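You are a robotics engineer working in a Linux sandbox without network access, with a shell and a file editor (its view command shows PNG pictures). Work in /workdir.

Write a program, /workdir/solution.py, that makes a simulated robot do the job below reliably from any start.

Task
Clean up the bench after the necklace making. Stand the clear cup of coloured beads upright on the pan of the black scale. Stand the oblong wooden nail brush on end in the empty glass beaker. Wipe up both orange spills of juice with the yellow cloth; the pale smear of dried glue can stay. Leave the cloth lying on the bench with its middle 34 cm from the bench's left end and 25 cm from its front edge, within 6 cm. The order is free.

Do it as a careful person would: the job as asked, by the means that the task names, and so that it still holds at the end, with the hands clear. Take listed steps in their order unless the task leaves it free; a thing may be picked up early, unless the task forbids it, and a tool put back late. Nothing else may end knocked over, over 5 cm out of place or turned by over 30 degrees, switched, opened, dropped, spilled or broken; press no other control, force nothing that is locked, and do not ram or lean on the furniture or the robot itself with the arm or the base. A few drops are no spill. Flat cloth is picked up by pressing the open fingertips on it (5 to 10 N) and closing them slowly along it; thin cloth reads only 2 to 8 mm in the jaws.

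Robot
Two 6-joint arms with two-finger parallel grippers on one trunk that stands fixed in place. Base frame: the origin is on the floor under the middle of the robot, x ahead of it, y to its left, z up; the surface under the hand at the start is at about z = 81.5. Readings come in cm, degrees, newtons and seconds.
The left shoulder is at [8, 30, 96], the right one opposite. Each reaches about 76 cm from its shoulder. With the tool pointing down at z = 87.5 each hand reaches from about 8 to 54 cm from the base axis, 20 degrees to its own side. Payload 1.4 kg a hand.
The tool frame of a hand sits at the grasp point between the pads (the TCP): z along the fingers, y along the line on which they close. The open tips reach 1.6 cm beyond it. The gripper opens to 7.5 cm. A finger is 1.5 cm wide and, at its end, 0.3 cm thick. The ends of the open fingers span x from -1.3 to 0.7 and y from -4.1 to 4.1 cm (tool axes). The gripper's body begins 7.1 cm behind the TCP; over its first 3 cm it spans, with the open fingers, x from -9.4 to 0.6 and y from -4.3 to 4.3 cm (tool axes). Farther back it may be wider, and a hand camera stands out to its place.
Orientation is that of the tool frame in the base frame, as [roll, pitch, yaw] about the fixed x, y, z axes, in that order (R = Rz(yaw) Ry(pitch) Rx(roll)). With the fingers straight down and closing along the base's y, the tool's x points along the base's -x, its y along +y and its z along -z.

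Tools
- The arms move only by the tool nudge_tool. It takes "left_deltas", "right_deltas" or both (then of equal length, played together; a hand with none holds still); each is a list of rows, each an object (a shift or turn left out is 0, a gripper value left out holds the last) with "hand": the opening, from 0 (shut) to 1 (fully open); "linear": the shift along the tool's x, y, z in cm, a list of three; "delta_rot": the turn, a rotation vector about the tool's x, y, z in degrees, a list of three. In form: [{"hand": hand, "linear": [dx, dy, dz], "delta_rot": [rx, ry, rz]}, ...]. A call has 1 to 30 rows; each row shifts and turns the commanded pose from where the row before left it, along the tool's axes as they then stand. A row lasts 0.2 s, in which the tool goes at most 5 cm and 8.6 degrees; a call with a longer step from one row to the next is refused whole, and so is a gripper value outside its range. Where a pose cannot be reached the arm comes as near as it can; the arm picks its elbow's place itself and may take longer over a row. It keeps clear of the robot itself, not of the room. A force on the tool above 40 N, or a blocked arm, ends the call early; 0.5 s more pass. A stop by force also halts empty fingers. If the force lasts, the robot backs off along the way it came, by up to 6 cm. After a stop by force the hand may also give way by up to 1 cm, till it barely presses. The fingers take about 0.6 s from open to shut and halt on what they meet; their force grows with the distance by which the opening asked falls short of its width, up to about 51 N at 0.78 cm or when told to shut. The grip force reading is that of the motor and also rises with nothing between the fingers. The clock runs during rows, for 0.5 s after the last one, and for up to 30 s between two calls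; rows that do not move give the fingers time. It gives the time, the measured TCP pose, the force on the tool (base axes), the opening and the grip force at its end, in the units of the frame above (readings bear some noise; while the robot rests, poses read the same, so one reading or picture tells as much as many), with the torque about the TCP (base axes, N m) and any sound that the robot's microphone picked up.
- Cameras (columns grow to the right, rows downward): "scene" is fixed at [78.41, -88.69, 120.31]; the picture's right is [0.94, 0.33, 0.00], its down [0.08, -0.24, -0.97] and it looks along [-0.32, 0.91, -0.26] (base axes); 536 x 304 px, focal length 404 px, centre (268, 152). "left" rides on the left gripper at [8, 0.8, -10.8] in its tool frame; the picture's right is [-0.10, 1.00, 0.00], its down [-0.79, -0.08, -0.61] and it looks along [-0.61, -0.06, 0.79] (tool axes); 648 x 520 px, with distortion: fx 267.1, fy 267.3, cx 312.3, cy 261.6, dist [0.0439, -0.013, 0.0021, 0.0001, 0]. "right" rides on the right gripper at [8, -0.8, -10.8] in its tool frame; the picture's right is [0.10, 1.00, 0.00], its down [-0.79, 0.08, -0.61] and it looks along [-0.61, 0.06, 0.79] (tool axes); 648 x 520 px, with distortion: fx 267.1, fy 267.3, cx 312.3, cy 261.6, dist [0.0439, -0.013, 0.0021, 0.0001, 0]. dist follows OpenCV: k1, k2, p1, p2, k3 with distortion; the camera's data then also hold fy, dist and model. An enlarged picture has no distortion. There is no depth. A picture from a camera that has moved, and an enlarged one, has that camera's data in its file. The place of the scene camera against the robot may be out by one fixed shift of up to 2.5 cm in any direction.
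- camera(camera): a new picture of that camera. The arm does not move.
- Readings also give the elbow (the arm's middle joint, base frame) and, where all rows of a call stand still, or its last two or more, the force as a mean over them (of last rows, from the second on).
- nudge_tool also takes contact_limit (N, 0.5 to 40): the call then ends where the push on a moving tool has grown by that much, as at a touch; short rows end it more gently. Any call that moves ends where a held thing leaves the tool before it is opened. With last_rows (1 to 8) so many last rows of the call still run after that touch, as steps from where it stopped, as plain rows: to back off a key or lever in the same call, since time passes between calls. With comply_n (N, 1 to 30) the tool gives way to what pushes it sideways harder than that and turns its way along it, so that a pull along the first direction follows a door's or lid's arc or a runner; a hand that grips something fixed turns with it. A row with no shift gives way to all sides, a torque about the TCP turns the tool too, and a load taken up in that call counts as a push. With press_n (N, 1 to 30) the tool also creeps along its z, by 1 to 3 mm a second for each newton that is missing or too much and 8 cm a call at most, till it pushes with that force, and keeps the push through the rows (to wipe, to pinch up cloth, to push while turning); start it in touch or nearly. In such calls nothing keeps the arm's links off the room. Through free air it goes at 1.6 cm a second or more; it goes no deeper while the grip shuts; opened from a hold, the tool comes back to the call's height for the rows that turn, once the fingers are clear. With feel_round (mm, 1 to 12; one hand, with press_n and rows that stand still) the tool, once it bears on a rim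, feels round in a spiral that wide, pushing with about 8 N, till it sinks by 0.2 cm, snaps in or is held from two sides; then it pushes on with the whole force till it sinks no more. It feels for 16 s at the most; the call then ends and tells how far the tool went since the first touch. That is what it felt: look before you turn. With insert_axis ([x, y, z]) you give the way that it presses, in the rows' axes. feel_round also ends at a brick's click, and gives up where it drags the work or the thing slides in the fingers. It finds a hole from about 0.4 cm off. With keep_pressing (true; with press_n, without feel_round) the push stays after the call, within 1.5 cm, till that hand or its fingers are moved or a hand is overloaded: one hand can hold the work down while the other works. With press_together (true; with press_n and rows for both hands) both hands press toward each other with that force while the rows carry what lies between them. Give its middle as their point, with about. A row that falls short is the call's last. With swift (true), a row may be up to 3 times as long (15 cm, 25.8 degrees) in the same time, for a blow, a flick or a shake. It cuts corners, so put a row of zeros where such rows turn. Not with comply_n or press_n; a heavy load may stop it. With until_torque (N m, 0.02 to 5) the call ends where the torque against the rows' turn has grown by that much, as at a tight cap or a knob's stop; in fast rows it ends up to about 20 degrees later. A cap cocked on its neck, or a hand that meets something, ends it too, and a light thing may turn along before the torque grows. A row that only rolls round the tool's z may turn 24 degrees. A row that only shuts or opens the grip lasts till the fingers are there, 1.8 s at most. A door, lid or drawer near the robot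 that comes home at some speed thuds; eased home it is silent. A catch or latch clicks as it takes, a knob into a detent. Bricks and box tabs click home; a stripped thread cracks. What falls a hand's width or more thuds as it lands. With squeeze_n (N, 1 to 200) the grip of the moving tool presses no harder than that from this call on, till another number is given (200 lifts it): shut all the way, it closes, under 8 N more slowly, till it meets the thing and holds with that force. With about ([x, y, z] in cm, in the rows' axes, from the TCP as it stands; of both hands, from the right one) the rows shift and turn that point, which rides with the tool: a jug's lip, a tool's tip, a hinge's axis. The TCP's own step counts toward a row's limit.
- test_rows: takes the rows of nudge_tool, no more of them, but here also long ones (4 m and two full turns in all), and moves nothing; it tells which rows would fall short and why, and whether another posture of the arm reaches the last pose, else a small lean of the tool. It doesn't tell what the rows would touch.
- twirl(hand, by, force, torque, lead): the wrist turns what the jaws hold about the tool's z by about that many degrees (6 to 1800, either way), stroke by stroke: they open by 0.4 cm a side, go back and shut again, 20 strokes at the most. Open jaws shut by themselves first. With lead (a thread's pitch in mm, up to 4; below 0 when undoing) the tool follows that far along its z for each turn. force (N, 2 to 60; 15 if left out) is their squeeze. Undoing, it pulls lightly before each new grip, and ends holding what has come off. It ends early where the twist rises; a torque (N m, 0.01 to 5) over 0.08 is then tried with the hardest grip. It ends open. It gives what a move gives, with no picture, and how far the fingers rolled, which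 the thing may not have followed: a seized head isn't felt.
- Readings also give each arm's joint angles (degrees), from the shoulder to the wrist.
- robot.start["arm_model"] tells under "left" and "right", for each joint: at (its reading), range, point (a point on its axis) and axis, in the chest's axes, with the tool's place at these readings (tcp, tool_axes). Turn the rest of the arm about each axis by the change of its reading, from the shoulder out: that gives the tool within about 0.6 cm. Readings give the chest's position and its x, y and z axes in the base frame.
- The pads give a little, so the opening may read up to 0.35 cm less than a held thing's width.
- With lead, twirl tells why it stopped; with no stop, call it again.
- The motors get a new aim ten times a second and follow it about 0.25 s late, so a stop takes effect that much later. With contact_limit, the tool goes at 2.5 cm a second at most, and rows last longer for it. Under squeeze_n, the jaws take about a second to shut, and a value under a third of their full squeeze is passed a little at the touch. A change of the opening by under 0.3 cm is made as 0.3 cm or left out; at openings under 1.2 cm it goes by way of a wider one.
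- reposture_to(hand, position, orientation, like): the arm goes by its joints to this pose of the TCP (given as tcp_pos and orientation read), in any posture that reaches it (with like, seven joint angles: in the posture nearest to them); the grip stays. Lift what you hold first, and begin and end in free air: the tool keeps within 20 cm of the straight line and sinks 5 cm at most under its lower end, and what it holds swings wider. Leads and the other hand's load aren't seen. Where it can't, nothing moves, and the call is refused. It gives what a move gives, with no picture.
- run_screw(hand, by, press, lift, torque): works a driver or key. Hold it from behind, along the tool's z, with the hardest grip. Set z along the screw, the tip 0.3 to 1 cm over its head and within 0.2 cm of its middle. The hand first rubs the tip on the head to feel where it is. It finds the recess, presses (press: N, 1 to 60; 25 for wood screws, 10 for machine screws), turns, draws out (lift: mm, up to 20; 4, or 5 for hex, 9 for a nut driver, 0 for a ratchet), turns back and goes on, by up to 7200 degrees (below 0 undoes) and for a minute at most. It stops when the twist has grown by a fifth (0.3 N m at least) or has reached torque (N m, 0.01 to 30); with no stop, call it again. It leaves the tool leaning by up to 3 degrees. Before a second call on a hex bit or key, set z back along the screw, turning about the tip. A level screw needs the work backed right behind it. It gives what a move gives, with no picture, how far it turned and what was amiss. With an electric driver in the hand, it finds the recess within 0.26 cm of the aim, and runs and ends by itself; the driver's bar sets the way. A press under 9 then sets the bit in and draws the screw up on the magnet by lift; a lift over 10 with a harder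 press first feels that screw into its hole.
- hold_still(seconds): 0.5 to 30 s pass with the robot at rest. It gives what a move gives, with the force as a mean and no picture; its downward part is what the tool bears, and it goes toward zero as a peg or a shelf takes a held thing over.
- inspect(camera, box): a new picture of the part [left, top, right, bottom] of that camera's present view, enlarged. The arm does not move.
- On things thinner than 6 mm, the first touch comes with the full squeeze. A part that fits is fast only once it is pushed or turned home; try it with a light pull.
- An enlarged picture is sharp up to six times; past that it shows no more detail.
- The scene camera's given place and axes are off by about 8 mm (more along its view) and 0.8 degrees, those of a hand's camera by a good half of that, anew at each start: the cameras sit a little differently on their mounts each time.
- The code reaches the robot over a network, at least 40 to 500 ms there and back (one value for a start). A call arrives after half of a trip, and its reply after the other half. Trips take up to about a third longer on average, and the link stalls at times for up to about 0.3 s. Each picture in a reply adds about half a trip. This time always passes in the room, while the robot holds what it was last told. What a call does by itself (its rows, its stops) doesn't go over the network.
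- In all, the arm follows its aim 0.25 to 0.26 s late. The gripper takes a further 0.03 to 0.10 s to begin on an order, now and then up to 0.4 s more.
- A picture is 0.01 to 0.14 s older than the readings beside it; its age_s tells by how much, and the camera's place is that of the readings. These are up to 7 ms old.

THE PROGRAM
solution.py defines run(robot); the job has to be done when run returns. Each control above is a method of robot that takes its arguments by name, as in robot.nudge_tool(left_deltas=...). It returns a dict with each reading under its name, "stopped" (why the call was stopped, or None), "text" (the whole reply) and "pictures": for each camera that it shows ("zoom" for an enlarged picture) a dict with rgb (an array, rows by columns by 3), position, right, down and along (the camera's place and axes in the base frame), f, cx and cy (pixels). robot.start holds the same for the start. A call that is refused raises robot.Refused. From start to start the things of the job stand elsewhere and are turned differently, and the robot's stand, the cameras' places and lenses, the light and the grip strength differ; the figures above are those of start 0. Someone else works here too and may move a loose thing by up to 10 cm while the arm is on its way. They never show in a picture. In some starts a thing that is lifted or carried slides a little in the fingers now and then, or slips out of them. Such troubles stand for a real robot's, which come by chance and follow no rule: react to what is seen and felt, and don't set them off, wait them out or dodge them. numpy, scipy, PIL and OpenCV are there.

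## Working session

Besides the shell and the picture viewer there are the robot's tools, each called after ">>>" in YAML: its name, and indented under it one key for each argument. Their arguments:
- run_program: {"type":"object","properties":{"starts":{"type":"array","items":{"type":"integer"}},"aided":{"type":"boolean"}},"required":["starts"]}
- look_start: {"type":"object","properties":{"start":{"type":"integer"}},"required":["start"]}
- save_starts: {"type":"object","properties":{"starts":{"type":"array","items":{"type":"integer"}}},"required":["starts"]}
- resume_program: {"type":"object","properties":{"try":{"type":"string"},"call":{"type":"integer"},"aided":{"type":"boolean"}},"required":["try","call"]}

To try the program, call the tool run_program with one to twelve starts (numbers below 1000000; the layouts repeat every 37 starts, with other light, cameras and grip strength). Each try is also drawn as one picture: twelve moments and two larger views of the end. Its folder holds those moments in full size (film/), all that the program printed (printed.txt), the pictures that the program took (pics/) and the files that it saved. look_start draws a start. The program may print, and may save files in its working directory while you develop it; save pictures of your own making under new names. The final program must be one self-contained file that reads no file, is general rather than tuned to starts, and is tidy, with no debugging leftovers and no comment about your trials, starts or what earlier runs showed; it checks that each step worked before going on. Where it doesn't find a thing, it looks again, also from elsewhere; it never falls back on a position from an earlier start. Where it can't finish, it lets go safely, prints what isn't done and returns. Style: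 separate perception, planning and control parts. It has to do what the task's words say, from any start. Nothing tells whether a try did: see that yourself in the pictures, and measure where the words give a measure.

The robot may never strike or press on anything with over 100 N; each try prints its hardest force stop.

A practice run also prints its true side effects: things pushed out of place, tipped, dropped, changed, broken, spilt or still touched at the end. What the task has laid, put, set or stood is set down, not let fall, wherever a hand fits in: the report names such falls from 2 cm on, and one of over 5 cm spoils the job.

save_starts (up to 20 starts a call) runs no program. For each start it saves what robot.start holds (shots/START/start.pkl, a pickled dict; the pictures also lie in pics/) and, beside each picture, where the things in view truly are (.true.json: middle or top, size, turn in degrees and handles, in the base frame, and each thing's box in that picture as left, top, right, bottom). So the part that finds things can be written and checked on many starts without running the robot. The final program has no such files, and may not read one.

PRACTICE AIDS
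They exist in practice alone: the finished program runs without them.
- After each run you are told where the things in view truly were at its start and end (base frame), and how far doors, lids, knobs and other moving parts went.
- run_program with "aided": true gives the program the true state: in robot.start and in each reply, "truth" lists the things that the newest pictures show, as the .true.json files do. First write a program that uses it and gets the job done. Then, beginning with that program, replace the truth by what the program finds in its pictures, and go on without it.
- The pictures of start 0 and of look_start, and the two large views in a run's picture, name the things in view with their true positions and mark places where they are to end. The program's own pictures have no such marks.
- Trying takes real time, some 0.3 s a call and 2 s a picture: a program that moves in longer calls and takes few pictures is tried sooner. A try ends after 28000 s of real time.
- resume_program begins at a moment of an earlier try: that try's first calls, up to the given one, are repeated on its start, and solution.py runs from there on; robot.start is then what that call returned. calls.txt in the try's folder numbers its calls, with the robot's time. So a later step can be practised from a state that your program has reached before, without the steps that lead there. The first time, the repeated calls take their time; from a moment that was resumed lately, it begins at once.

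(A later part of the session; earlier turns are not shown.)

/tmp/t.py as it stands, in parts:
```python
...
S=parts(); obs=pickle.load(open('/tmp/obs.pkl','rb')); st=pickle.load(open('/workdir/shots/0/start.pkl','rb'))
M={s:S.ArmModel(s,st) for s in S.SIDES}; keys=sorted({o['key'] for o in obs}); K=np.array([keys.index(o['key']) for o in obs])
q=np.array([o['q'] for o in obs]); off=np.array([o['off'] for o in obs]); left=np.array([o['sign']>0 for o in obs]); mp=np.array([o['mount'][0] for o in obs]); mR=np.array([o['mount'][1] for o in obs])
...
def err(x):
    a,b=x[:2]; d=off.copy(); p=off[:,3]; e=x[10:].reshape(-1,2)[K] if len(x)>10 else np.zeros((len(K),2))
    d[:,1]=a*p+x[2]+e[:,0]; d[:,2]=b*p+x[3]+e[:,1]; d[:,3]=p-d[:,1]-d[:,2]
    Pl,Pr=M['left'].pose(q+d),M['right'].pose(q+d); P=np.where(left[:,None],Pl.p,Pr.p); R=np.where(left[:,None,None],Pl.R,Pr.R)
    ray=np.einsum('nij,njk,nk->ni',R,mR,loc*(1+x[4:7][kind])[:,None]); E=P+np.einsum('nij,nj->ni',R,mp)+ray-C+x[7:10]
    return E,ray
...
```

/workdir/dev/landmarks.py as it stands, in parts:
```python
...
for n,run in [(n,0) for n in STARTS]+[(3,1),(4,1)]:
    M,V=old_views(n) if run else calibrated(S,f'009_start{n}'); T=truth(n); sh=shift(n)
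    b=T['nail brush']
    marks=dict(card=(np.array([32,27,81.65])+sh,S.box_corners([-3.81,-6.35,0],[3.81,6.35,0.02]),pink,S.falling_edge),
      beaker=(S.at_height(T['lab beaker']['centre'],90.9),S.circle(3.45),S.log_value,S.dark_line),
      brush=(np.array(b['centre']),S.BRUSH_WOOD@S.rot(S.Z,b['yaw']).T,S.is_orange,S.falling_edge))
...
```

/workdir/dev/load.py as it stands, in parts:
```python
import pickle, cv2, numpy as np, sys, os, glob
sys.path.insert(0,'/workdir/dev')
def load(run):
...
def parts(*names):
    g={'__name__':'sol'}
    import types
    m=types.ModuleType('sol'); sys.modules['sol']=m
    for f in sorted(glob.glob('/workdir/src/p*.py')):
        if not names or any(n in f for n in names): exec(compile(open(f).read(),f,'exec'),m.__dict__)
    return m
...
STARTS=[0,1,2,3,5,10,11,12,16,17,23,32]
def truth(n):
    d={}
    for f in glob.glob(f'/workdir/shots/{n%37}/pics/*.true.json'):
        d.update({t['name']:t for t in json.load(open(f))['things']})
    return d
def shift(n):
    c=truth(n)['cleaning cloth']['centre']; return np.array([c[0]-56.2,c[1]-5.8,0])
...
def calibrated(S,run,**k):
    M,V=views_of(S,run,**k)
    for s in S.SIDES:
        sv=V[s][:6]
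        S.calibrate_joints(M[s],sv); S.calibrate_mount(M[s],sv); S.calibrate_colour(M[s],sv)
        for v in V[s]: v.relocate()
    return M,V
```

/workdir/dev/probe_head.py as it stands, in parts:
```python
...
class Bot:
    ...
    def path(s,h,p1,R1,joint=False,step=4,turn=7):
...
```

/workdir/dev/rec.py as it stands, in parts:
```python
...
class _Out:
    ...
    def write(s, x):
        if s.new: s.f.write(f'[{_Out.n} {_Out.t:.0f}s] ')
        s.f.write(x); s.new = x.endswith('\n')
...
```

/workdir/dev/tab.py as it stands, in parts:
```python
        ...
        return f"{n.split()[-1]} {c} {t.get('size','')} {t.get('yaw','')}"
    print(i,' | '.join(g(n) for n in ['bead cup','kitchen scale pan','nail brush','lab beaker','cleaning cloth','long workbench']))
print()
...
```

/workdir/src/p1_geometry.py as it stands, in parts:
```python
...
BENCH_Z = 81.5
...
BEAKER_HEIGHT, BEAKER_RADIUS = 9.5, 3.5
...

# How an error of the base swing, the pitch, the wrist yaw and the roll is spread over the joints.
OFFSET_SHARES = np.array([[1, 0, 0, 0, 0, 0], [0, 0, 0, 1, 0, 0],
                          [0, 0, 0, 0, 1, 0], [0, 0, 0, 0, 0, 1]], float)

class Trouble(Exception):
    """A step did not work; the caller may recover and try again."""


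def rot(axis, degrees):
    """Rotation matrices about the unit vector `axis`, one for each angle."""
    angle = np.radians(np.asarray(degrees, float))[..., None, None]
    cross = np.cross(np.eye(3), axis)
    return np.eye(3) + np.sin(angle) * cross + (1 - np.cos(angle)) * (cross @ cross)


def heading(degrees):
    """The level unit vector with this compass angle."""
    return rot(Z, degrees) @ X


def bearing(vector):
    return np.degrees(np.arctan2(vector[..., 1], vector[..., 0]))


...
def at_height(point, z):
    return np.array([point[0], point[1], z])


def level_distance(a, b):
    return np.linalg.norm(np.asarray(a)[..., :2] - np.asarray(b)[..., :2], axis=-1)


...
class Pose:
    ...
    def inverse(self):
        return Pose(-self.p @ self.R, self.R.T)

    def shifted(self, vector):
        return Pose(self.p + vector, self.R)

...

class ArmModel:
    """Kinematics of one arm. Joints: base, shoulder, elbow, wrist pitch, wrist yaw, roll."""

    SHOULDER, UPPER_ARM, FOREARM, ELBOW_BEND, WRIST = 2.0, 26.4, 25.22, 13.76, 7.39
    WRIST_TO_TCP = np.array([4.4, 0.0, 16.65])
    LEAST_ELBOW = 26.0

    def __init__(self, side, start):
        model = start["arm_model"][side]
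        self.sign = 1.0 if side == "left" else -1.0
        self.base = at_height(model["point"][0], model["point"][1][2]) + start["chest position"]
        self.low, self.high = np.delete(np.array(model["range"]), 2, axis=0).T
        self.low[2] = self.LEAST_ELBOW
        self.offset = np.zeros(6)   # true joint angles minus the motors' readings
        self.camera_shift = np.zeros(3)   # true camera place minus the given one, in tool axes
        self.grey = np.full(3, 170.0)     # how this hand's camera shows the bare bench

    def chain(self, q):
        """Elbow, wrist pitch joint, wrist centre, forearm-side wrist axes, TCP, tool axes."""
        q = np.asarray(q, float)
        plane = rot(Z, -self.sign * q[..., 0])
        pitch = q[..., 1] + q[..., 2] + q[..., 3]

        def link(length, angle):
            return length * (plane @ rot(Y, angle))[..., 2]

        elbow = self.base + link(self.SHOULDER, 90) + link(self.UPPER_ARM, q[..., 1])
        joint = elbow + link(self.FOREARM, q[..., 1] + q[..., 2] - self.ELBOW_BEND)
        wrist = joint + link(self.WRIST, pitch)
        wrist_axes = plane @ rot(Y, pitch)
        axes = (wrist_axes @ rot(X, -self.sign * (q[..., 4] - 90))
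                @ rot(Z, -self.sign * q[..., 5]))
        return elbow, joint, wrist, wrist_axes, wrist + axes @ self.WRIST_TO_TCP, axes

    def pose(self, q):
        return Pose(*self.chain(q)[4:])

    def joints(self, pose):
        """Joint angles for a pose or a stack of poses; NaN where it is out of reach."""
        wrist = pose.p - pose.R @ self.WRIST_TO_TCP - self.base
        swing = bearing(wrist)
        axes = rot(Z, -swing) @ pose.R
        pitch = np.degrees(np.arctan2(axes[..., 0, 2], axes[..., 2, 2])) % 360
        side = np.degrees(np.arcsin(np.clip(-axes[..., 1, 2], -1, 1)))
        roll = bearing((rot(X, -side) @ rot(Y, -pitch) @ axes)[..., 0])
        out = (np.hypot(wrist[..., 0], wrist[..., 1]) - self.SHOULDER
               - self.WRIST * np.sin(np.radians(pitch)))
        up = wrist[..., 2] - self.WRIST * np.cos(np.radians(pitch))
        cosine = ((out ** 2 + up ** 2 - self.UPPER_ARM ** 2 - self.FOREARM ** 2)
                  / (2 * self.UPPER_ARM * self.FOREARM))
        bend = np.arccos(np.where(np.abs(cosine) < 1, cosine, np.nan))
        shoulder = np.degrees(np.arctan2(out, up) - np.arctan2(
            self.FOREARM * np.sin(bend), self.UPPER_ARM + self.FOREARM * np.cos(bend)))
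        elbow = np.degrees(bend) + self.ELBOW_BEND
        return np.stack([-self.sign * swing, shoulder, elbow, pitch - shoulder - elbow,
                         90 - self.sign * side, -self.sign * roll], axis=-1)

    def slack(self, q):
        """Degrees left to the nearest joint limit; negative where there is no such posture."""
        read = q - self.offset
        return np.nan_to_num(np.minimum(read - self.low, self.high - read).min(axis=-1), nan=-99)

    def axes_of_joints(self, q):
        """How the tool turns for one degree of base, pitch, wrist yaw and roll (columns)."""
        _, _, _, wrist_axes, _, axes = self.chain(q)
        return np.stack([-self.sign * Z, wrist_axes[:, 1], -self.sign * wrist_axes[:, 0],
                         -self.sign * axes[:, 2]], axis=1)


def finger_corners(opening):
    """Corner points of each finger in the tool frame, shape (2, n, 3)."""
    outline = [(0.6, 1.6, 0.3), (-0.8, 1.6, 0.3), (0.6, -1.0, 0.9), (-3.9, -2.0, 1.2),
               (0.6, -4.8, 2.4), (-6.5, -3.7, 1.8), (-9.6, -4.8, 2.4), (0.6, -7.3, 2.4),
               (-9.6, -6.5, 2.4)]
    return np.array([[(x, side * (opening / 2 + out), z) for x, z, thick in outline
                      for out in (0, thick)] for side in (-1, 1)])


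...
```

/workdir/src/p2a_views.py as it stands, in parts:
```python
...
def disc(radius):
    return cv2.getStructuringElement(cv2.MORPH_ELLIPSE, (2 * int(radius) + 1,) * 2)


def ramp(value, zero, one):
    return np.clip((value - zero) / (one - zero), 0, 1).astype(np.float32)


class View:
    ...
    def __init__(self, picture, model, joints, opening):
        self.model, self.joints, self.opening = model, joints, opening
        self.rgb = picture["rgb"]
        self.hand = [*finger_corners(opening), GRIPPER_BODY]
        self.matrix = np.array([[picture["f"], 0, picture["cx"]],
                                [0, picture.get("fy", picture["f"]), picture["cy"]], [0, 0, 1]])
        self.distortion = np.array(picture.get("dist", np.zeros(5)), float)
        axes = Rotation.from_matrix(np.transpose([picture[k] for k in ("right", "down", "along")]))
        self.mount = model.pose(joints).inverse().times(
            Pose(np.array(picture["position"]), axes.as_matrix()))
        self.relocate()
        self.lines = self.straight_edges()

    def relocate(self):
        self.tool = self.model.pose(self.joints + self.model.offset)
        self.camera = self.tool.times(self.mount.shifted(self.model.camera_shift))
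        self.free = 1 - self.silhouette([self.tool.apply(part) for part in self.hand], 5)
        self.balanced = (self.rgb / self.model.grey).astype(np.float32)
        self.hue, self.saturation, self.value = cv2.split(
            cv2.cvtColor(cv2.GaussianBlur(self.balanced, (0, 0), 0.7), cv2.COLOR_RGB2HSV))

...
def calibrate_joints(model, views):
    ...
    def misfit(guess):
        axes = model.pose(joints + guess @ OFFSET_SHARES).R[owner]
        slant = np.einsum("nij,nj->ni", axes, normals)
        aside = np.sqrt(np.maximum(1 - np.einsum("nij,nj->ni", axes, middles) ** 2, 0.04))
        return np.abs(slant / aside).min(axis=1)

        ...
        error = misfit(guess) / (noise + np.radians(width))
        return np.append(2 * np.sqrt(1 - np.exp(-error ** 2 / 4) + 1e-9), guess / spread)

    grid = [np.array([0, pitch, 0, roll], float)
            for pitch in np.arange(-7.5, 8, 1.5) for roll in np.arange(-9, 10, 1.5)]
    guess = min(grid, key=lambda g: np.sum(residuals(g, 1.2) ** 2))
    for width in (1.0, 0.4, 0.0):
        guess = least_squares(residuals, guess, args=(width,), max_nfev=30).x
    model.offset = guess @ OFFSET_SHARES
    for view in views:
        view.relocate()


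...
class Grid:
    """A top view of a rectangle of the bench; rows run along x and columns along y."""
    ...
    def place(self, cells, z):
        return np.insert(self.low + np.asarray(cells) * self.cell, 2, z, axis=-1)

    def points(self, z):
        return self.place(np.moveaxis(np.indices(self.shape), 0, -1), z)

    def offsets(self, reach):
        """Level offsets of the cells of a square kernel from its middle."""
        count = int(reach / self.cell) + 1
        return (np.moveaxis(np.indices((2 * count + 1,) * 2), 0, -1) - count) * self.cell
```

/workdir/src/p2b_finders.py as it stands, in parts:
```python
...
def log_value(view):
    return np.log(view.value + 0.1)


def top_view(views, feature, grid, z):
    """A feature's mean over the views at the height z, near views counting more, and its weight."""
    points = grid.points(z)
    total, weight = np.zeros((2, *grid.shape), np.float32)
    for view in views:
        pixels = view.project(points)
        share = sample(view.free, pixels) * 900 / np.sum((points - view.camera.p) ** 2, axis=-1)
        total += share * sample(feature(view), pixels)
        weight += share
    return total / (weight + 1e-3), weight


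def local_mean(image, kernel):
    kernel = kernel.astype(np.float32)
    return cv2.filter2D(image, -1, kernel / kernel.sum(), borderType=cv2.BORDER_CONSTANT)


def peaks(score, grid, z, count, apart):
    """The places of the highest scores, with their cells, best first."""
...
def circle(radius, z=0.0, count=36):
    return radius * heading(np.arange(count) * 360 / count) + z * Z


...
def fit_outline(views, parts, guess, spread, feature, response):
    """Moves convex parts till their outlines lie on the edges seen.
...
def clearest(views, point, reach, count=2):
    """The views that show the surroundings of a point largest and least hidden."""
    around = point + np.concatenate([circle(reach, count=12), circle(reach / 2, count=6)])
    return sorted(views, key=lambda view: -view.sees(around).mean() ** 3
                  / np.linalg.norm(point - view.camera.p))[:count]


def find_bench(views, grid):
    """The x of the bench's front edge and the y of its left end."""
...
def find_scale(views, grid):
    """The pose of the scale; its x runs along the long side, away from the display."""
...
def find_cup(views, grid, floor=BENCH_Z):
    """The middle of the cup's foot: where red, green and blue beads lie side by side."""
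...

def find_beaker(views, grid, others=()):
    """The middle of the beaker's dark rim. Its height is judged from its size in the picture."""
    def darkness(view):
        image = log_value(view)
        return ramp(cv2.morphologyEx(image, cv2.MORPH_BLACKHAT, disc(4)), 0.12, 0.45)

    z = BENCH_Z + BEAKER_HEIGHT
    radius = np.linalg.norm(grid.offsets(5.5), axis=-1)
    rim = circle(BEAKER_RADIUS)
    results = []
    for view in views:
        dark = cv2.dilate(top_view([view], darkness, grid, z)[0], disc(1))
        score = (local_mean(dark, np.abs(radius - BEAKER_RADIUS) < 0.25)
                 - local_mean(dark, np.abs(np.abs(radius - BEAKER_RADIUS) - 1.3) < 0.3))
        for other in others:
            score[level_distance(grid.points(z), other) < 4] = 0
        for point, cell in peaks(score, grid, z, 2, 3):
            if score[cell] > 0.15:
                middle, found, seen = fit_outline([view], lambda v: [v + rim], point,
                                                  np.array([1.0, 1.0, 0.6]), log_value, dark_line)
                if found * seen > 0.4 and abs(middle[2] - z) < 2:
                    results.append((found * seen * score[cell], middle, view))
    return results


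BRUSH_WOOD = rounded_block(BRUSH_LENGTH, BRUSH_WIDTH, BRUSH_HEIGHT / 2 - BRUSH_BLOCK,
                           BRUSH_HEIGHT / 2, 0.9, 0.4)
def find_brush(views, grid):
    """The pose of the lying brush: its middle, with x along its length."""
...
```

```bash
cd /workdir && cat >> /tmp/t.py <<'E'
s=least_squares(res,np.zeros(10),args=(3,),loss='soft_l1'); E,ray=err(s.x)
print()
import collections
G=collections.defaultdict(list)
for o,e,r in zip(obs,E,ray):
    if o['key'][1]==0: 
        e2=e-r*e[2]/r[2]
        G[(o['key'][2],o['k'],int(round(o['q'][0]/5)*5),int(round(o['q'][1]/5)*5))].append(np.r_[e,e2[:2]])
for k in sorted(G): print(k,len(G[k]),np.mean(G[k],0),np.std(G[k],0))
for o,e,r in zip(obs,E,ray):
    if o['key'][1]==1: print(o['key'],o['k'],o['q'].round(),e,(e-r*e[2]/r[2])[:2])
E
python /tmp/t.py | tail -n +31
```

```text
('left', 'beaker', 20, 0) 2 [ 0.2  -0.   -0.06  0.24 -0.23] [0.21 0.28 0.43 0.05 0.74]
('left', 'beaker', 50, 5) 1 [ 0.93  0.81 -0.4   0.74  0.78] [0. 0. 0. 0. 0.]
('left', 'brush', -50, 5) 3 [-0.22 -0.14  0.   -0.22 -0.01] [0.41 0.63 0.36 0.19 0.61]
('left', 'brush', -15, 0) 4 [ 0.28 -0.4  -0.7  -0.24  0.08] [0.14 0.23 0.15 0.1  0.16]
('left', 'brush', 0, 25) 3 [ 0.11 -0.17  0.02  0.14 -0.24] [0.19 0.19 0.15 0.29 0.12]
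('left', 'brush', 20, 0) 4 [ 0.29 -0.29 -0.55 -0.12 -0.09] [0.12 0.71 0.18 0.11 0.71]
('left', 'brush', 50, 5) 5 [-0.11 -0.33 -0.16 -0.27 -0.39] [0.3  0.39 0.09 0.25 0.4 ]
('left', 'card', -50, 5) 5 [ 0.1  -0.01 -0.32 -0.09  0.19] [0.21 0.58 0.17 0.21 0.61]
('left', 'card', -15, 0) 12 [-0.02 -0.09 -0.06 -0.04 -0.04] [0.1  0.28 0.25 0.06 0.32]
('left', 'card', 20, 0) 8 [-0.02 -0.02 -0.04 -0.04 -0.  ] [0.17 0.33 0.18 0.11 0.36]
('left', 'card', 50, 5) 10 [-0.06 -0.28 -0.03 -0.08 -0.3 ] [0.46 0.7  0.17 0.4  0.69]
('right', 'beaker', -15, 0) 8 [-0.04 -0.13  0.14  0.03 -0.02] [0.15 0.38 0.22 0.11 0.23]
('right', 'beaker', 20, 0) 11 [0.01 0.06 0.04 0.06 0.19] [0.19 0.26 0.33 0.18 0.5 ]
('right', 'beaker', 50, 5) 7 [-0.07  0.1  -0.13 -0.13  0.14] [0.36 0.42 0.17 0.3  0.38]
('right', 'brush', 50, 5) 1 [-0.07  0.14  0.05 -0.02  0.18] [0. 0. 0. 0. 0.]
(3, 1, 'left') brush [ 7. 25. 70. 84. 90.  7.] [0.34 0.21 0.09] [0.38 0.17]
(3, 1, 'left') card [20.  8. 90. 82. 90. 19.] [ 0.25  0.7  -0.13] [0.21 0.72]
(3, 1, 'left') brush [20.  8. 90. 82. 90. 19.] [ 0.37  0.62 -0.43] [0.05 0.68]
(3, 1, 'left') beaker [39. 25. 69. 86. 90. 10.] [0.72 1.11 0.75] [ 0.89 -0.39]
(3, 1, 'left') brush [39. 25. 69. 86. 90. 10.] [0.36 0.67 1.12] [1.14 0.85]
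(3, 1, 'left') brush [34. 32. 60. 88. 90. 12.] [0.58 0.73 1.08] [1.19 0.91]
(3, 1, 'left') brush [34. 32. 60. 88. 91.  8.] [0.59 0.68 0.94] [1.11 0.81]
(3, 1, 'left') card [27. 28. 67. 88. 86. 30.] [0.53 0.82 0.56] [0.61 0.93]
(3, 1, 'left') brush [27. 28. 67. 88. 86. 30.] [0.57 0.83 0.33] [0.75 0.88]
(3, 1, 'left') brush [27. 30. 64. 88. 86. 24.] [0.64 0.7  0.36] [0.83 0.75]
(3, 1, 'left') brush [11. 37. 69. 74. 90. 12.] [0.56 0.4  0.54] [0.76 0.23]
(3, 1, 'right') beaker [-8. 11. 92. 76. 90. 81.] [-0.12  0.51  0.07] [-0.15  0.5 ]
(3, 1, 'right') beaker [-8. 11. 92. 76. 90. 82.] [-0.11  0.52  0.06] [-0.14  0.51]
(3, 1, 'right') beaker [-0.  4. 94. 82. 90. -0.] [ 0.02  0.57 -0.24] [-0.05  0.52]
(3, 1, 'right') card [32. 11. 85. 84. 90.  1.] [-0.18 -0.11  0.73] [0.07 0.78]
(3, 1, 'right') beaker [32. 11. 85. 84. 90.  1.] [ 0.22  0.22 -0.07] [0.19 0.25]
(3, 1, 'right') brush [17. 29. 63. 88. 90.  4.] [-0.12  0.06  0.51] [0.09 0.75]
(3, 1, 'right') beaker [ 30.  22.  79.  88. 109. -49.] [-0.06  0.3  -0.19] [-0.01  0.29]
(3, 1, 'right') beaker [ 30.  22.  79.  88. 109. -49.] [-0.04  0.31 -0.16] [-0.   0.3]
(4, 1, 'left') card [19.  7. 90. 83. 90. 19.] [-0.11 -0.05  0.21] [-0.05 -0.01]
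(4, 1, 'left') beaker [39. 25. 69. 86. 90. 10.] [-0.15  0.    0.5 ] [-0.22 -0.66]
(4, 1, 'left') brush [32. 34. 58. 87. 90. 12.] [-1.17 -0.68  1.32] [-0.35  0.22]
(4, 1, 'left') brush [32. 34. 59. 88. 91.  9.] [-1.1  -0.81  1.3 ] [-0.28  0.05]
(4, 1, 'left') brush [28. 30. 64. 87. 88. 23.] [-0.38 -0.13  0.13] [-0.3  -0.05]
(4, 1, 'left') brush [28. 32. 61. 88. 88. 19.] [-0.3  -0.2   0.03] [-0.28 -0.18]
(4, 1, 'right') beaker [-0.  4. 94. 82. 90. -0.] [ 0.   -0.07  0.38] [0.02 0.27]
(4, 1, 'right') beaker [32. 12. 84. 84. 90.  2.] [0.22 0.37 0.1 ] [0.22 0.4 ]
```

```bash
cd /workdir && head -n 21 /tmp/t.py | grep -v "^for i,k" > /tmp/u.py && cat >> /tmp/u.py <<'E'
s=least_squares(res,np.zeros(10),args=(3,),loss='soft_l1'); E,ray=err(s.x)
sg=np.where(left,1,-1); sw=-sg*q[:,0]; tang=S.heading(sw+90); rad=S.heading(sw)
E2=E-ray*E[:,2:]/ray[:,2:]
t=(E2*tang).sum(1); r=(E2*rad).sum(1)
A=np.c_[sg*off[:,0],sg*off[:,4],sg*off[:,5],off[:,3],sg,np.ones(len(t)),tang[:,0]*off[:,3]]
for nm,y in(('tang',t),('rad',r),('z',E[:,2])):
    c=np.linalg.lstsq(A,y,rcond=None)[0]; print(nm,c.round(3),y.std(),(y-A@c).std())
for i,k in enumerate(keys): print(k,off[K==i][0][[0,3,4,5]],'t',t[K==i].round(1),'q1',q[K==i,0].round())
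E
python /tmp/u.py | tail -n +4
```

```text
tang [-0.33  0.18 -0.07 -0.03 -0.08  0.04 -0.36] 0.547530721416357 0.2579073791843849
rad [ 0.02  0.   -0.    0.02 -0.01  0.07 -0.06] 0.27820787522063495 0.27012739892643983
z [-0.02  0.04 -0.03  0.04  0.    0.   -0.07] 0.4063154540529779 0.38968104299110307
(0, 0, 'left') [-0.06  0.74 -0.32  2.89] t [-0.6 -0.8 -0.3 -0.1  0.4] q1 [ 49.  49.  21. -15. -50.]
(0, 0, 'right') [-0.71 -0.58  0.46  0.2 ] t [-0.2 -0.2 -0.2] q1 [ 49.  20. -15.]
(1, 0, 'left') [-0.43 -3.29 -0.96 -3.13] t [ 1.1  0.6 -0.3 -0.8 -0.5] q1 [ 50.  20. -15. -50. -50.]
(2, 0, 'left') [ 0.15 -1.86  1.53  1.41] t [0.2 0.3 0.2 0.1 0.3] q1 [ 50.  20.  20. -15. -15.]
(2, 0, 'right') [-0.16 -0.75  0.65  1.5 ] t [-0.4 -0.3] q1 [50. 20.]
(3, 0, 'left') [-0.28 -3.98 -0.32 -1.2 ] t [-0.2  1.3  0.7  0.7  0.1  0.3] q1 [  0.  50.  19.  19. -15. -15.]
(3, 0, 'right') [-1.14 -1.46 -1.25  4.11] t [0.2 0.4] q1 [ 20. -16.]
(3, 1, 'left') [-0.14 -3.83  0.09 -0.94] t [0.2 0.7 0.7 0.3 1.4 1.4 1.3 1.1 1.1 1.  0.4] q1 [ 7. 20. 20. 39. 39. 34. 34. 27. 27. 27. 11.]
(3, 1, 'right') [-0.45 -1.41 -0.83  4.7 ] t [0.5 0.5 0.5 0.6 0.1 0.7 0.3 0.3] q1 [-8. -8. -0. 32. 32. 17. 30. 30.]
(4, 1, 'left') [ 0.06  1.07 -0.3  -2.42] t [-0.  -0.6  0.  -0.1 -0.2 -0.3] q1 [19. 39. 32. 32. 28. 28.]
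(4, 1, 'right') [-0.47  0.25 -0.62  1.38] t [0.3 0.2] q1 [-0. 32.]
(5, 0, 'left') [ 0.14  0.66 -0.29 -0.14] t [-0.1 -0.7 -0.4 -0.8 -0.1  0.3] q1 [  0.  50.  20.  20. -15. -50.]
(5, 0, 'right') [-0.56 -3.34 -2.17 -1.94] t [-0.4  0.2] q1 [ 20. -15.]
(10, 0, 'left') [-0.89  3.53 -2.86  1.53] t [-1.4 -1.  -0.2 -0.1] q1 [ 50.  19. -15. -15.]
(10, 0, 'right') [ 0.26 -0.81  0.8   2.06] t [-0.1  0.1 -0.2] q1 [49. 49. 19.]
(11, 0, 'left') [-0.02  0.63 -2.15 -2.65] t [-0.5 -0.5 -0.3 -0.1  0.2] q1 [ 50.  50.  20. -15. -50.]
(11, 0, 'right') [ 0.02  1.73  0.02 -0.67] t [ 0.2  0.1 -0. ] q1 [ 50.  20. -15.]
(12, 0, 'left') [ 0.71  2.84  1.56 -4.05] t [-0.8 -0.9 -0.1  0.5  0.9] q1 [ 50.  50.  20. -15. -50.]
(12, 0, 'right') [ 0.25  2.54  0.39 -2.38] t [ 0.8  0.4 -0.2] q1 [ 50.  20. -14.]
(16, 0, 'left') [ 0.15 -1.71  0.16  1.11] t [ 0.4  0.3  0.2 -0.1  0.2] q1 [ 49.  49.  20. -15. -50.]
(16, 0, 'right') [-0.53  2.8  -0.21 -1.47] t [0.5 0. ] q1 [ 20. -15.]
(17, 0, 'left') [ 0.29 -1.86 -0.44  4.02] t [-0.2 -0.3 -0.3 -0.5] q1 [ 50.  50.  20. -16.]
(17, 0, 'right') [ 0.38  2.62 -0.07  3.4 ] t [0.9 0.6 0.1] q1 [ 50.  20. -15.]
(23, 0, 'left') [ 0.03  2.11  0.91 -0.41] t [0.7 0.8] q1 [-15. -50.]
(23, 0, 'right') [-0.3   0.6  -0.79  0.66] t [1.2] q1 [20.]
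(32, 0, 'left') [-0.64  0.02 -1.92  0.66] t [-0.4 -0.5 -0.4 -0.2 -0. ] q1 [ -0.  50.  20. -15. -15.]
(32, 0, 'right') [-0.19  1.46 -0.64 -3.41] t [ 0.1 -0.1 -0.4] q1 [ 50.  20. -15.]
```

```bash
cd /workdir && head -n 7 /tmp/t.py > /tmp/u.py && cat >> /tmp/u.py <<'E'
q0=np.array([np.delete(pickle.load(open(f"/workdir/shots/{k[0]}/start.pkl",'rb'))[k[2]+'_joint angles'],2) for k in keys])[K]
print(q0[np.unique(K,return_index=True)[1]][:,0])
def FK(q):
    Pl,Pr=M['left'].pose(q),M['right'].pose(q); return np.where(left[:,None],Pl.p,Pr.p),np.where(left[:,None,None],Pl.R,Pr.R)
def err(x,ref):
    a,b=x[:2]; d=off.copy(); p=off[:,3]
    d[:,1]=a*p+x[2]; d[:,2]=b*p+x[3]; d[:,3]=p-d[:,1]-d[:,2]
    P,R=FK(q+d)
    for j,js in enumerate(([0],[1,2,3],[4],[5])):
        dd=np.zeros_like(d); dd[:,js]=d[:,js]
        if j==1: dd[:,1]-=x[2]; dd[:,2]-=x[3]; dd[:,3]+=x[2]+x[3]
        P=P-x[10+j]*(FK(ref+dd)[0]-FK(ref)[0])
    ray=np.einsum('nij,njk,nk->ni',R,mR,loc*(1+x[4:7][kind])[:,None]); E=P+np.einsum('nij,nj->ni',R,mp)+ray-C+x[7:10]
    return E,ray
def res(x,ref):
    E,ray=err(x,ref); r=np.linalg.norm(ray,axis=1,keepdims=True); u=ray/r; al=(E*u).sum(1,keepdims=True)
    return np.r_[((E-al*u)/(.1+.005*r)).ravel(),(al/(.012*r)).ravel(),x[:4]/3,x[4:7]/.05,x[7:10]/.5,x[10:]/3]
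home=np.tile([0,26.7,93.2,60,90,0],(len(K),1))
for name,ref in(('start',q0),('home',home)):
    s=least_squares(res,np.zeros(14),args=(ref,),loss='soft_l1'); E,ray=err(s.x,ref); E2=E-ray*E[:,2:]/ray[:,2:]
    print(name,round(s.cost),s.x.round(3),'\n sd',np.sqrt(np.diag(np.linalg.inv(s.jac.T@s.jac))),'rms',np.sqrt((E**2).mean(0)),np.sqrt((E2**2).mean(0)))
for i,k in enumerate(keys): print(k,(K==i).sum(),E[K==i].mean(0),E[K==i].std(0))
E
python /tmp/u.py
```

```text
[  0.2 -37.9  -0.3   0.2   0.3   0.3  -0.2   0.3  -0.2   0.3   0.2   0.3   0.3  -0.2   0.1  -0.2  -0.3   0.3   0.3   0.3   0.3  -0.4   0.3   0.3  -0.2  -0.3   0.3]
start 61 [-0.01  0.12 -0.36 -0.17  0.01  0.01  0.01  0.1   0.04 -0.14  0.08  1.02  0.48  1.04] 
 sd [0.05 0.27 0.17 0.75 0.   0.   0.   0.07 0.03 0.27 0.16 0.1  0.14 0.17] rms [0.23 0.18 0.36] [0.17 0.22 0.  ]
home 60 [ 0.    0.07 -0.36 -0.19  0.01  0.01  0.01  0.11  0.04 -0.15  0.2   1.03  0.55  1.06] 
 sd [0.07 0.39 0.17 0.76 0.   0.   0.   0.07 0.03 0.27 0.18 0.15 0.14 0.16] rms [0.23 0.18 0.36] [0.17 0.22 0.  ]
(0, 0, 'left') 5 [ 0.08 -0.01 -0.18] [0.03 0.12 0.13]
(0, 0, 'right') 3 [ 0.   -0.07  0.06] [0.19 0.17 0.26]
(1, 0, 'left') 5 [-0.18 -0.08  0.1 ] [0.4  0.1  0.21]
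(2, 0, 'left') 5 [-0.07 -0.05 -0.2 ] [0.06 0.13 0.16]
(2, 0, 'right') 2 [ 0.11 -0.2  -0.14] [0.07 0.   0.04]
(3, 0, 'left') 6 [ 0.11  0.04 -0.17] [0.11 0.08 0.18]
(3, 0, 'right') 2 [ 0.05 -0.03 -0.03] [0.09 0.04 0.1 ]
(3, 1, 'left') 11 [0.03 0.08 0.24] [0.11 0.15 0.35]
(3, 1, 'right') 8 [-0.14 -0.02  0.14] [0.11 0.18 0.3 ]
(4, 1, 'left') 6 [-0.35 -0.2   0.69] [0.42 0.35 0.57]
(4, 1, 'right') 2 [ 0.17 -0.07  0.28] [0.12 0.2  0.13]
(5, 0, 'left') 6 [-0.03 -0.06 -0.08] [0.17 0.09 0.26]
(5, 0, 'right') 2 [-0.   -0.02  0.15] [0.06 0.02 0.01]
(10, 0, 'left') 4 [ 0.32 -0.18 -0.45] [0.17 0.17 0.37]
(10, 0, 'right') 3 [-0.14  0.01 -0.08] [0.06 0.17 0.13]
(11, 0, 'left') 5 [-0.02 -0.06 -0.12] [0.21 0.08 0.25]
(11, 0, 'right') 3 [ 0.26 -0.03 -0.01] [0.06 0.07 0.04]
(12, 0, 'left') 5 [ 0.12 -0.19 -0.21] [0.14 0.08 0.08]
(12, 0, 'right') 3 [-0.07  0.05  0.01] [0.04 0.08 0.13]
(16, 0, 'left') 5 [-0.06  0.11 -0.04] [0.01 0.07 0.19]
(16, 0, 'right') 2 [0.03 0.01 0.26] [0.08 0.07 0.08]
(17, 0, 'left') 4 [-0.18 -0.09 -0.01] [0.07 0.15 0.13]
(17, 0, 'right') 3 [-0.06 -0.2  -0.09] [0.15 0.12 0.06]
(23, 0, 'left') 2 [-0.19 -0.02  0.19] [0.13 0.07 0.03]
(23, 0, 'right') 1 [-0.1  -0.25  0.63] [0. 0. 0.]
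(32, 0, 'left') 5 [ 0.16 -0.16 -0.3 ] [0.23 0.12 0.37]
(32, 0, 'right') 3 [ 0.1  -0.16 -0.06] [0.11 0.05 0.14]
```

```bash
cd /workdir
python - <<'E'
p='/workdir/src/p1_geometry.py'; s=open(p).read()
a=s.index('# How an error of the base swing'); b=s.index('class Trouble')
s=s[:a].rstrip('\n')+'\n\n\n'+s[b:]
a=s.index('class ArmModel:'); b=s.index('def finger_corners')
s=s[:a]+'''class ArmModel:
    """Kinematics and calibration of one arm.

    Joints are base swing, shoulder, elbow, wrist pitch, wrist yaw and roll, as the motors read
    them. The true joints differ by offsets, which leave the TCP in place at the starting posture.
    """

    SHOULDER, UPPER_ARM, FOREARM, ELBOW_BEND, WRIST = 2.0, 26.4, 25.22, 13.76, 7.39
    WRIST_TO_TCP = np.array([4.4, 0.0, 16.65])
    LEAST_ELBOW = 26.0

    def __init__(self, side, start):
        model = start["arm_model"][side]
        self.side, self.sign = side, 1.0 if side == "left" else -1.0
        self.base = at_height(model["point"][0], model["point"][1][2]) + start["chest position"]
        self.low, self.high = np.delete(np.array(model["range"]), 2, axis=0).T
        self.low[2] = self.LEAST_ELBOW
        self.first_joints = np.delete(start[side + "_joint angles"], 2)
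        self.offset, self.drift = np.zeros(6), np.zeros(3)
        self.camera_shift = np.zeros(3)   # true camera place minus the given one, in tool axes
        self.grey = np.full(3, 170.0)     # how this hand's camera shows the bare bench

    def set_offset(self, offset):
        self.offset = offset
        at_wrist = offset * [0, 0, 0, 1, 0.7, 1]
        self.drift = (self.read_pose(self.first_joints).p
                      - self.read_pose(self.first_joints + at_wrist).p)

    def chain(self, q):
        """Elbow, wrist pitch joint, wrist centre, TCP and tool axes of the ideal arm."""
        q = np.asarray(q, float)
        plane = rot(Z, -self.sign * q[..., 0])
        pitch = q[..., 1] + q[..., 2] + q[..., 3]

        def link(length, angle):
            return length * (plane @ rot(Y, angle))[..., 2]

        elbow = self.base + link(self.SHOULDER, 90) + link(self.UPPER_ARM, q[..., 1])
        joint = elbow + link(self.FOREARM, q[..., 1] + q[..., 2] - self.ELBOW_BEND)
        wrist = joint + link(self.WRIST, pitch)
        axes = (plane @ rot(Y, pitch) @ rot(X, -self.sign * (q[..., 4] - 90))
                @ rot(Z, -self.sign * q[..., 5]))
        return elbow, joint, wrist, wrist + axes @ self.WRIST_TO_TCP, axes

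    def read_pose(self, q):
        """The tool's pose as the robot reads it and takes it in commands."""
        return Pose(*self.chain(q)[3:])

    def true_pose(self, q):
        return self.read_pose(q + self.offset).shifted(self.drift)

    def joints_for(self, pose):
        """Joint readings that truly give a pose, or each of a stack; NaN where out of reach."""
        wrist = pose.p - self.drift - pose.R @ self.WRIST_TO_TCP - self.base
        swing = bearing(wrist)
        axes = rot(Z, -swing) @ pose.R
        pitch = np.degrees(np.arctan2(axes[..., 0, 2], axes[..., 2, 2])) % 360
        side = np.degrees(np.arcsin(np.clip(-axes[..., 1, 2], -1, 1)))
        roll = bearing((rot(X, -side) @ rot(Y, -pitch) @ axes)[..., 0])
        out = (np.hypot(wrist[..., 0], wrist[..., 1]) - self.SHOULDER
               - self.WRIST * np.sin(np.radians(pitch)))
        up = wrist[..., 2] - self.WRIST * np.cos(np.radians(pitch))
        cosine = ((out ** 2 + up ** 2 - self.UPPER_ARM ** 2 - self.FOREARM ** 2)
                  / (2 * self.UPPER_ARM * self.FOREARM))
        bend = np.arccos(np.where(np.abs(cosine) < 1, cosine, np.nan))
        shoulder = np.degrees(np.arctan2(out, up) - np.arctan2(
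            self.FOREARM * np.sin(bend), self.UPPER_ARM + self.FOREARM * np.cos(bend)))
        elbow = np.degrees(bend) + self.ELBOW_BEND
        return np.stack([-self.sign * swing, shoulder, elbow, pitch - shoulder - elbow,
                         90 - self.sign * side, -self.sign * roll], axis=-1) - self.offset

    def slack(self, q):
        """Degrees left to the nearest joint limit; negative where there is no such posture."""
        return np.nan_to_num(np.minimum(q - self.low, self.high - q).min(axis=-1), nan=-99)


'''+s[b:]
open(p,'w').write(s)
p='/workdir/src/p2a_views.py'; s=open(p).read()
s=s.replace("model.pose(joints).inverse()","model.read_pose(joints).inverse()").replace("self.model.pose(self.joints + self.model.offset)","self.model.true_pose(self.joints)")
s=s.replace("model.pose(joints + guess @ OFFSET_SHARES).R[owner]","model.read_pose(joints + np.insert(guess, 1, [0, 0])).R[owner]").replace("model.offset = guess @ OFFSET_SHARES","model.set_offset(np.insert(guess, 1, [0, 0]))")
open(p,'w').write(s)

p='/workdir/src/p2b_finders.py'; s=open(p).read()
a=s.index('def find_beaker'); b=s.index('BRUSH_WOOD =')
s=s[:a]+'''def find_beaker(views, grid, cup=None):
    """The middle of the beaker's dark rim. Its height is judged from its size in the picture."""
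    z = BENCH_Z + BEAKER_HEIGHT
    beside = np.abs(np.linalg.norm(grid.offsets(5.5), axis=-1) - BEAKER_RADIUS)
    dark = cv2.dilate(top_view(views, is_dark_line, grid, z)[0], disc(0.4 / grid.cell))
    score = local_mean(dark, beside < 0.25) - local_mean(dark, np.abs(beside - 1.4) < 0.3)
    if cup is not None:
        score[level_distance(grid.points(z), cup) < 4] = 0
    rim, best = circle(BEAKER_RADIUS - 0.08), []
    for point, cell in peaks(score, grid, z, 3, 3):
        middle, found, seen = fit_outline(clearest(views, point, 4), lambda v: [v + rim], point,
                                          np.array([1.0, 1.0, 0.4]), log_value, dark_line)
        best.append((score[cell], found, seen, middle))
    return best


'''+s[b:]
s=s.replace('''def top_view(''','''def is_dark_line(view):
    return (ramp(cv2.morphologyEx(log_value(view), cv2.MORPH_BLACKHAT, disc(4)), 0.12, 0.45)
            * ramp(cv2.blur(view.saturation * view.value, (7, 7)), 0.3, 0.15))


def top_view(''')
s+='''

def find_posts(views, grid):
    """Where tall wooden things stand, such as the stamp: every view shows wood high up there."""
    z = BENCH_Z + 6.5
    wood, _ = top_view(views, is_orange, grid, z)
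    score = local_mean(wood, np.linalg.norm(grid.offsets(1), axis=-1) < 0.9)
    return [(point, score[cell]) for point, cell in peaks(score, grid, z, 3, 6)]


def blobs(mask, grid):
    """The connected patches of a mask in a top view, as arrays of points, largest first."""
    count, labels = cv2.connectedComponents(mask.astype(np.uint8))
    patches = [grid.place(np.argwhere(labels == k), BENCH_Z) for k in range(1, count)]
    return sorted(patches, key=len, reverse=True)


def find_spills(views, grid):
    orange, _ = top_view(views, is_orange, grid, BENCH_Z)
    wide = cv2.morphologyEx((orange > 0.6).astype(np.uint8), cv2.MORPH_OPEN, disc(1.3 / grid.cell))
    return [(p.mean(0), len(p) * grid.cell ** 2) for p in blobs(wide, grid)]


def find_cloth(views, grid):
    yellow, _ = top_view(views, is_yellow, grid, BENCH_Z + 0.2)
    return [(p.mean(0), len(p) * grid.cell ** 2) for p in blobs(yellow > 0.5, grid)[:2]]
'''
open(p,'w').write(s)
E
cat > /tmp/t.py <<'E'
import sys,time,warnings; sys.path.insert(0,'/workdir/dev'); warnings.simplefilter('ignore')
from load import *; from mont import mont
S=parts()
for n in STARTS:
    M,V=calibrated(S,f'009_start{n}'); T=truth(n); sh=shift(n); A=V['left']+V['right']
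    G=S.Grid((12,-70),(85,80),0.4)
    b=S.find_bench(A,G); G=S.Grid((b[0]-1,-65),(80,b[1]+1),0.3); sc=S.find_scale(A,G); c=S.find_cup(A,G); k=S.find_beaker(A,G,c[0]); br=S.find_brush(A,G)
    f=lambda a: str(np.round(a,1)).replace('  ',' ')
    print(n,'bench',f((b-sh-[20,40,0])[:2]),'scale',None if sc is None else f(np.r_[(sc.p-sh-[60,-23,0])[:2],S.bearing(sc.R[:,0])]),'cup',f((c[0]-T['bead cup']['centre'])[:2]),'beaker',np.array(k[0][:3]),f(k[0][3]-T['lab beaker']['centre']-[0,0,4.8]),'next',np.array(k[1][:3]),
     'brush',*[f"{np.array([fo,s,q])}{f(np.r_[v[:2]-T['nail brush']['centre'][:2],(v[2]-T['nail brush']['yaw']+90)%180-90,v[3]])}" for fo,s,q,v in br[:1]])
    print('   post',*[f"{f((p-sh)[:2])}{s:.2f}" for p,s in S.find_posts(A,G)],'spill',*[f"{f((p-sh)[:2])}{s:.0f}" for p,s in S.find_spills(A,G)],'cloth',*[f"{f((p-sh)[:2])}{s:.0f}" for p,s in S.find_cloth(A,G)])
print(M['left'].low,M['left'].high,M['right'].low,M['right'].high)
E
python /tmp/t.py
```

```text
0 bench [0.2 0.2] scale [-0.5 -0.4 0.1] cup [0. 0.2] beaker [0.5  0.89 2.  ] [ 0.2 0.3 -0.3] next [0.33 0.28 0.82] brush [0.69 1.79 0.9 ][ 0.3 -0.2 -0.2 -0.5]
   post [52.8 30.1]1.00 [41.7 30.7]0.97 [30.6 6.1]0.63 spill [50.5 30.1]80 [34.1 15.2]19 [34.3 2.3]16 cloth [56.2 6. ]572 [ 57.8 -60.9]90
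1 bench [0.2 0.2] scale [-3.3 -1.7 91.4] cup [0.1 0. ] beaker [0.56 0.91 2.  ] [ 0.4 -0.3 -0.3] next [0.27 0.42 1.  ] brush [0.83 2.   0.86][ 0.1 0.4 -1.9 -0.1]
   post [52.2 28.3]1.00 [54.9 34.3]0.97 [ 57. -85.7]0.92 spill [47.3 26.7]27 [54.1 30.7]24 [34.1 2. ]19 [34. 15.1]19 [ 63.6 -91.1]18 [ 61.8 -83.5]17 [ 50.1 -84.6]7 cloth [55.9 5.8]555 [ 57.4 -59.6]82
2 bench [0.2 0.2] scale [-0.8 -0.3 0.5] cup [-0. 0.] beaker [0.71 0.91 2.  ] [ 0.1 -0.1 -0.2] next [0.36 0.32 1.54] brush [0.93 1.88 0.98][ 0. -0.2 2.6 -0.3]
   post [52.5 29.9]0.99 [39. 29.3]0.94 [30.9 10.1]0.66 spill [43.8 27. ]51 [54.2 29.5]21 [34.3 2.1]18 [34.2 15. ]16 cloth [56.1 5.7]570 [72.3 40.7]4
3 bench [0.2 0.2] scale [-0.8 -0.9 -0.1] cup [ 0.1 -1. ] beaker [0.57 0.85 2.  ] [ 0.2 -0.2 -0.2] next [0.28 0.21 1.8 ] brush [0.99 2.   0.96][ 0.3 0.1 0.7 -0.4]
   post [52.5 30.2]0.99 [39.6 29.6]0.81 [ 66.6 -12.7]0.71 spill [44.6 24.9]35 [54.6 29.6]20 [34.3 15.2]19 [34.2 1.9]18 [ 74. -12.2]14 cloth [56.1 5.6]581 [ 44.4 -25.3]3
5 bench [ 0.2 -0.2] scale [-0.8 -0.5 0.1] cup [ 0.3 -0.1] beaker [0.39 0.92 1.89] [ 0.2 -0.2 -0. ] next [0.32 0.21 1.86] brush [0.92 1.62 0.98][-0.1 -0.1 1.2 -0.1]
   post [52.8 29.8]1.00 [38.7 35.2]0.97 [30.6 5.5]0.65 spill [43.6 33.8]53 [55.3 30.2]26 [34.1 14.9]19 [34.1 2. ]17 cloth [55.9 5.8]557 [ 57.8 -60.6]82
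10 bench [0.2 0.4] scale [-0.8 0.1 0. ] cup [ 0.6 -0. ] beaker [0.51 0.81 2.  ] [-0. -0. -0.4] next [0.29 0.3  1.73] brush [1.   2.   0.97][-0.1 0.6 -0.2 -0.2]
   post [52.2 31. ]1.00 [42.3 25.9]0.79 [30.6 11.2]0.69 spill [45.1 21.8]30 [54.1 29.8]21 [34.  2.1]19 [34.1 15.3]18 cloth [56.  5.9]558 [ 38.2 -25.7]0
11 bench [ 0.2 -0.2] scale [-0.9 0.2 0.3] cup [ 0.2 -0.1] beaker [0.71 0.94 2.  ] [ 0.2 -0.1 0. ] next [0.36 0.27 1.64] brush [0.99 2.   0.97][ 0.4 0.1 -0.2 -0.8]
   post [52.5 30.1]1.00 [37.8 25. ]0.78 [ 44.4 -64.4]0.75 spill [44.7 22.9]36 [54.7 29.6]21 [34. 15.]18 [34.1 2.1]18 cloth [55.9 5.7]554 [ 58.1 -60.5]100
12 bench [ 0.2 -0.2] scale [-0.8 0.2 0.2] cup [-0.1 0.1] beaker [0.63 0.88 1.93] [-0.1 0.1 -0.2] next [0.37 0.3  1.77] brush [0.84 1.81 0.98][ 0.1 -0.4 1.2 -0.5]
   post [52.5 29.8]1.00 [39.6 30.4]0.98 [ 54.3 -64.4]0.91 spill [44.3 31.3]53 [54.5 29.7]19 [34.1 14.8]19 [34.1 2. ]16 cloth [56.  5.7]555 [ 57.2 -60.7]98
16 bench [0.2 0.2] scale [-0.6 -0.5 0.1] cup [0.2 0.1] beaker [0.37 0.81 1.99] [ 0.2 0.1 -0.2] next [0.28 0.26 2.  ] brush [0.9  1.7  0.94][-0.2 -0.2 -2.7 0.2]
   post [52.5 30.1]1.00 [40.2 28. ]0.96 [45.9 31. ]0.78 spill [47.5 28.3]52 [54.8 30. ]23 [34.1 15. ]19 [34.3 2. ]18 cloth [56.1 5.7]569 [ 57.3 -61.2]95
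17 bench [0.2 0.2] scale [-0.7 0.2 0. ] cup [ 0. -0.1] beaker [0.46 0.96 2.  ] [-0.2 -0.1 -0.1] next [0.25 0.3  0.79] brush [0.98 1.84 0.95][ 0.6 -0.2 -0.2 -0.9]
   post [53.1 29.8]0.99 [40.5 22.6]0.85 [46.2 24.7]0.70 spill [47.2 21.2]42 [54.9 29.6]21 [34. 14.8]19 [34.  1.8]17 [ 73.7 -11.6]11 cloth [56.  5.7]548 [ 57.8 -60.5]94
23 bench [0. 0.] scale None cup [0.2 0. ] beaker [0.59 0.84 1.7 ] [-0.  0.  0.3] next [0.33 0.27 1.59] brush [0.89 1.94 0.96][-0.2 0.1 -1.1 0.1]
   post [33.4 25.5]1.00 [52. 28.5]1.00 [38.5 28.8]0.86 spill [54.9 31.7]29 [40.9 27.5]24 [34.1 15.2]21 [34.1 2.1]19 [ 50.6 -85.7]11 [ 62.7 -89.1]8 [ 74.1 -10.2]6 cloth [56.2 5.9]558 [ 57.5 -60. ]81
32 bench [-0.2 0. ] scale [-0.8 -0.1 -0.4] cup [-0.2 -0. ] beaker [0.47 0.88 2.  ] [ 0.1 -0.1 -0.2] next [0.34 0.26 2.  ] brush [0.93 2.   0.97][-0.1 0.5 -1.1 0.1]
   post [52.7 30.1]1.00 [41.6 29.5]0.80 [30.8 10.9]0.72 spill [43.7 25.4]32 [34. 15.1]18 [34.  2.1]18 [54.1 29.8]17 [ 73.9 -11.4]13 cloth [55.9 5.7]562 [40.8 -6.1]0
[-148.  -88.   26.  -88.    2. -118.] [173. 118. 175.  88. 178. 118.] [-148.  -88.   26.  -88.    2. -118.] [173. 118. 175.  88. 178. 118.]
```

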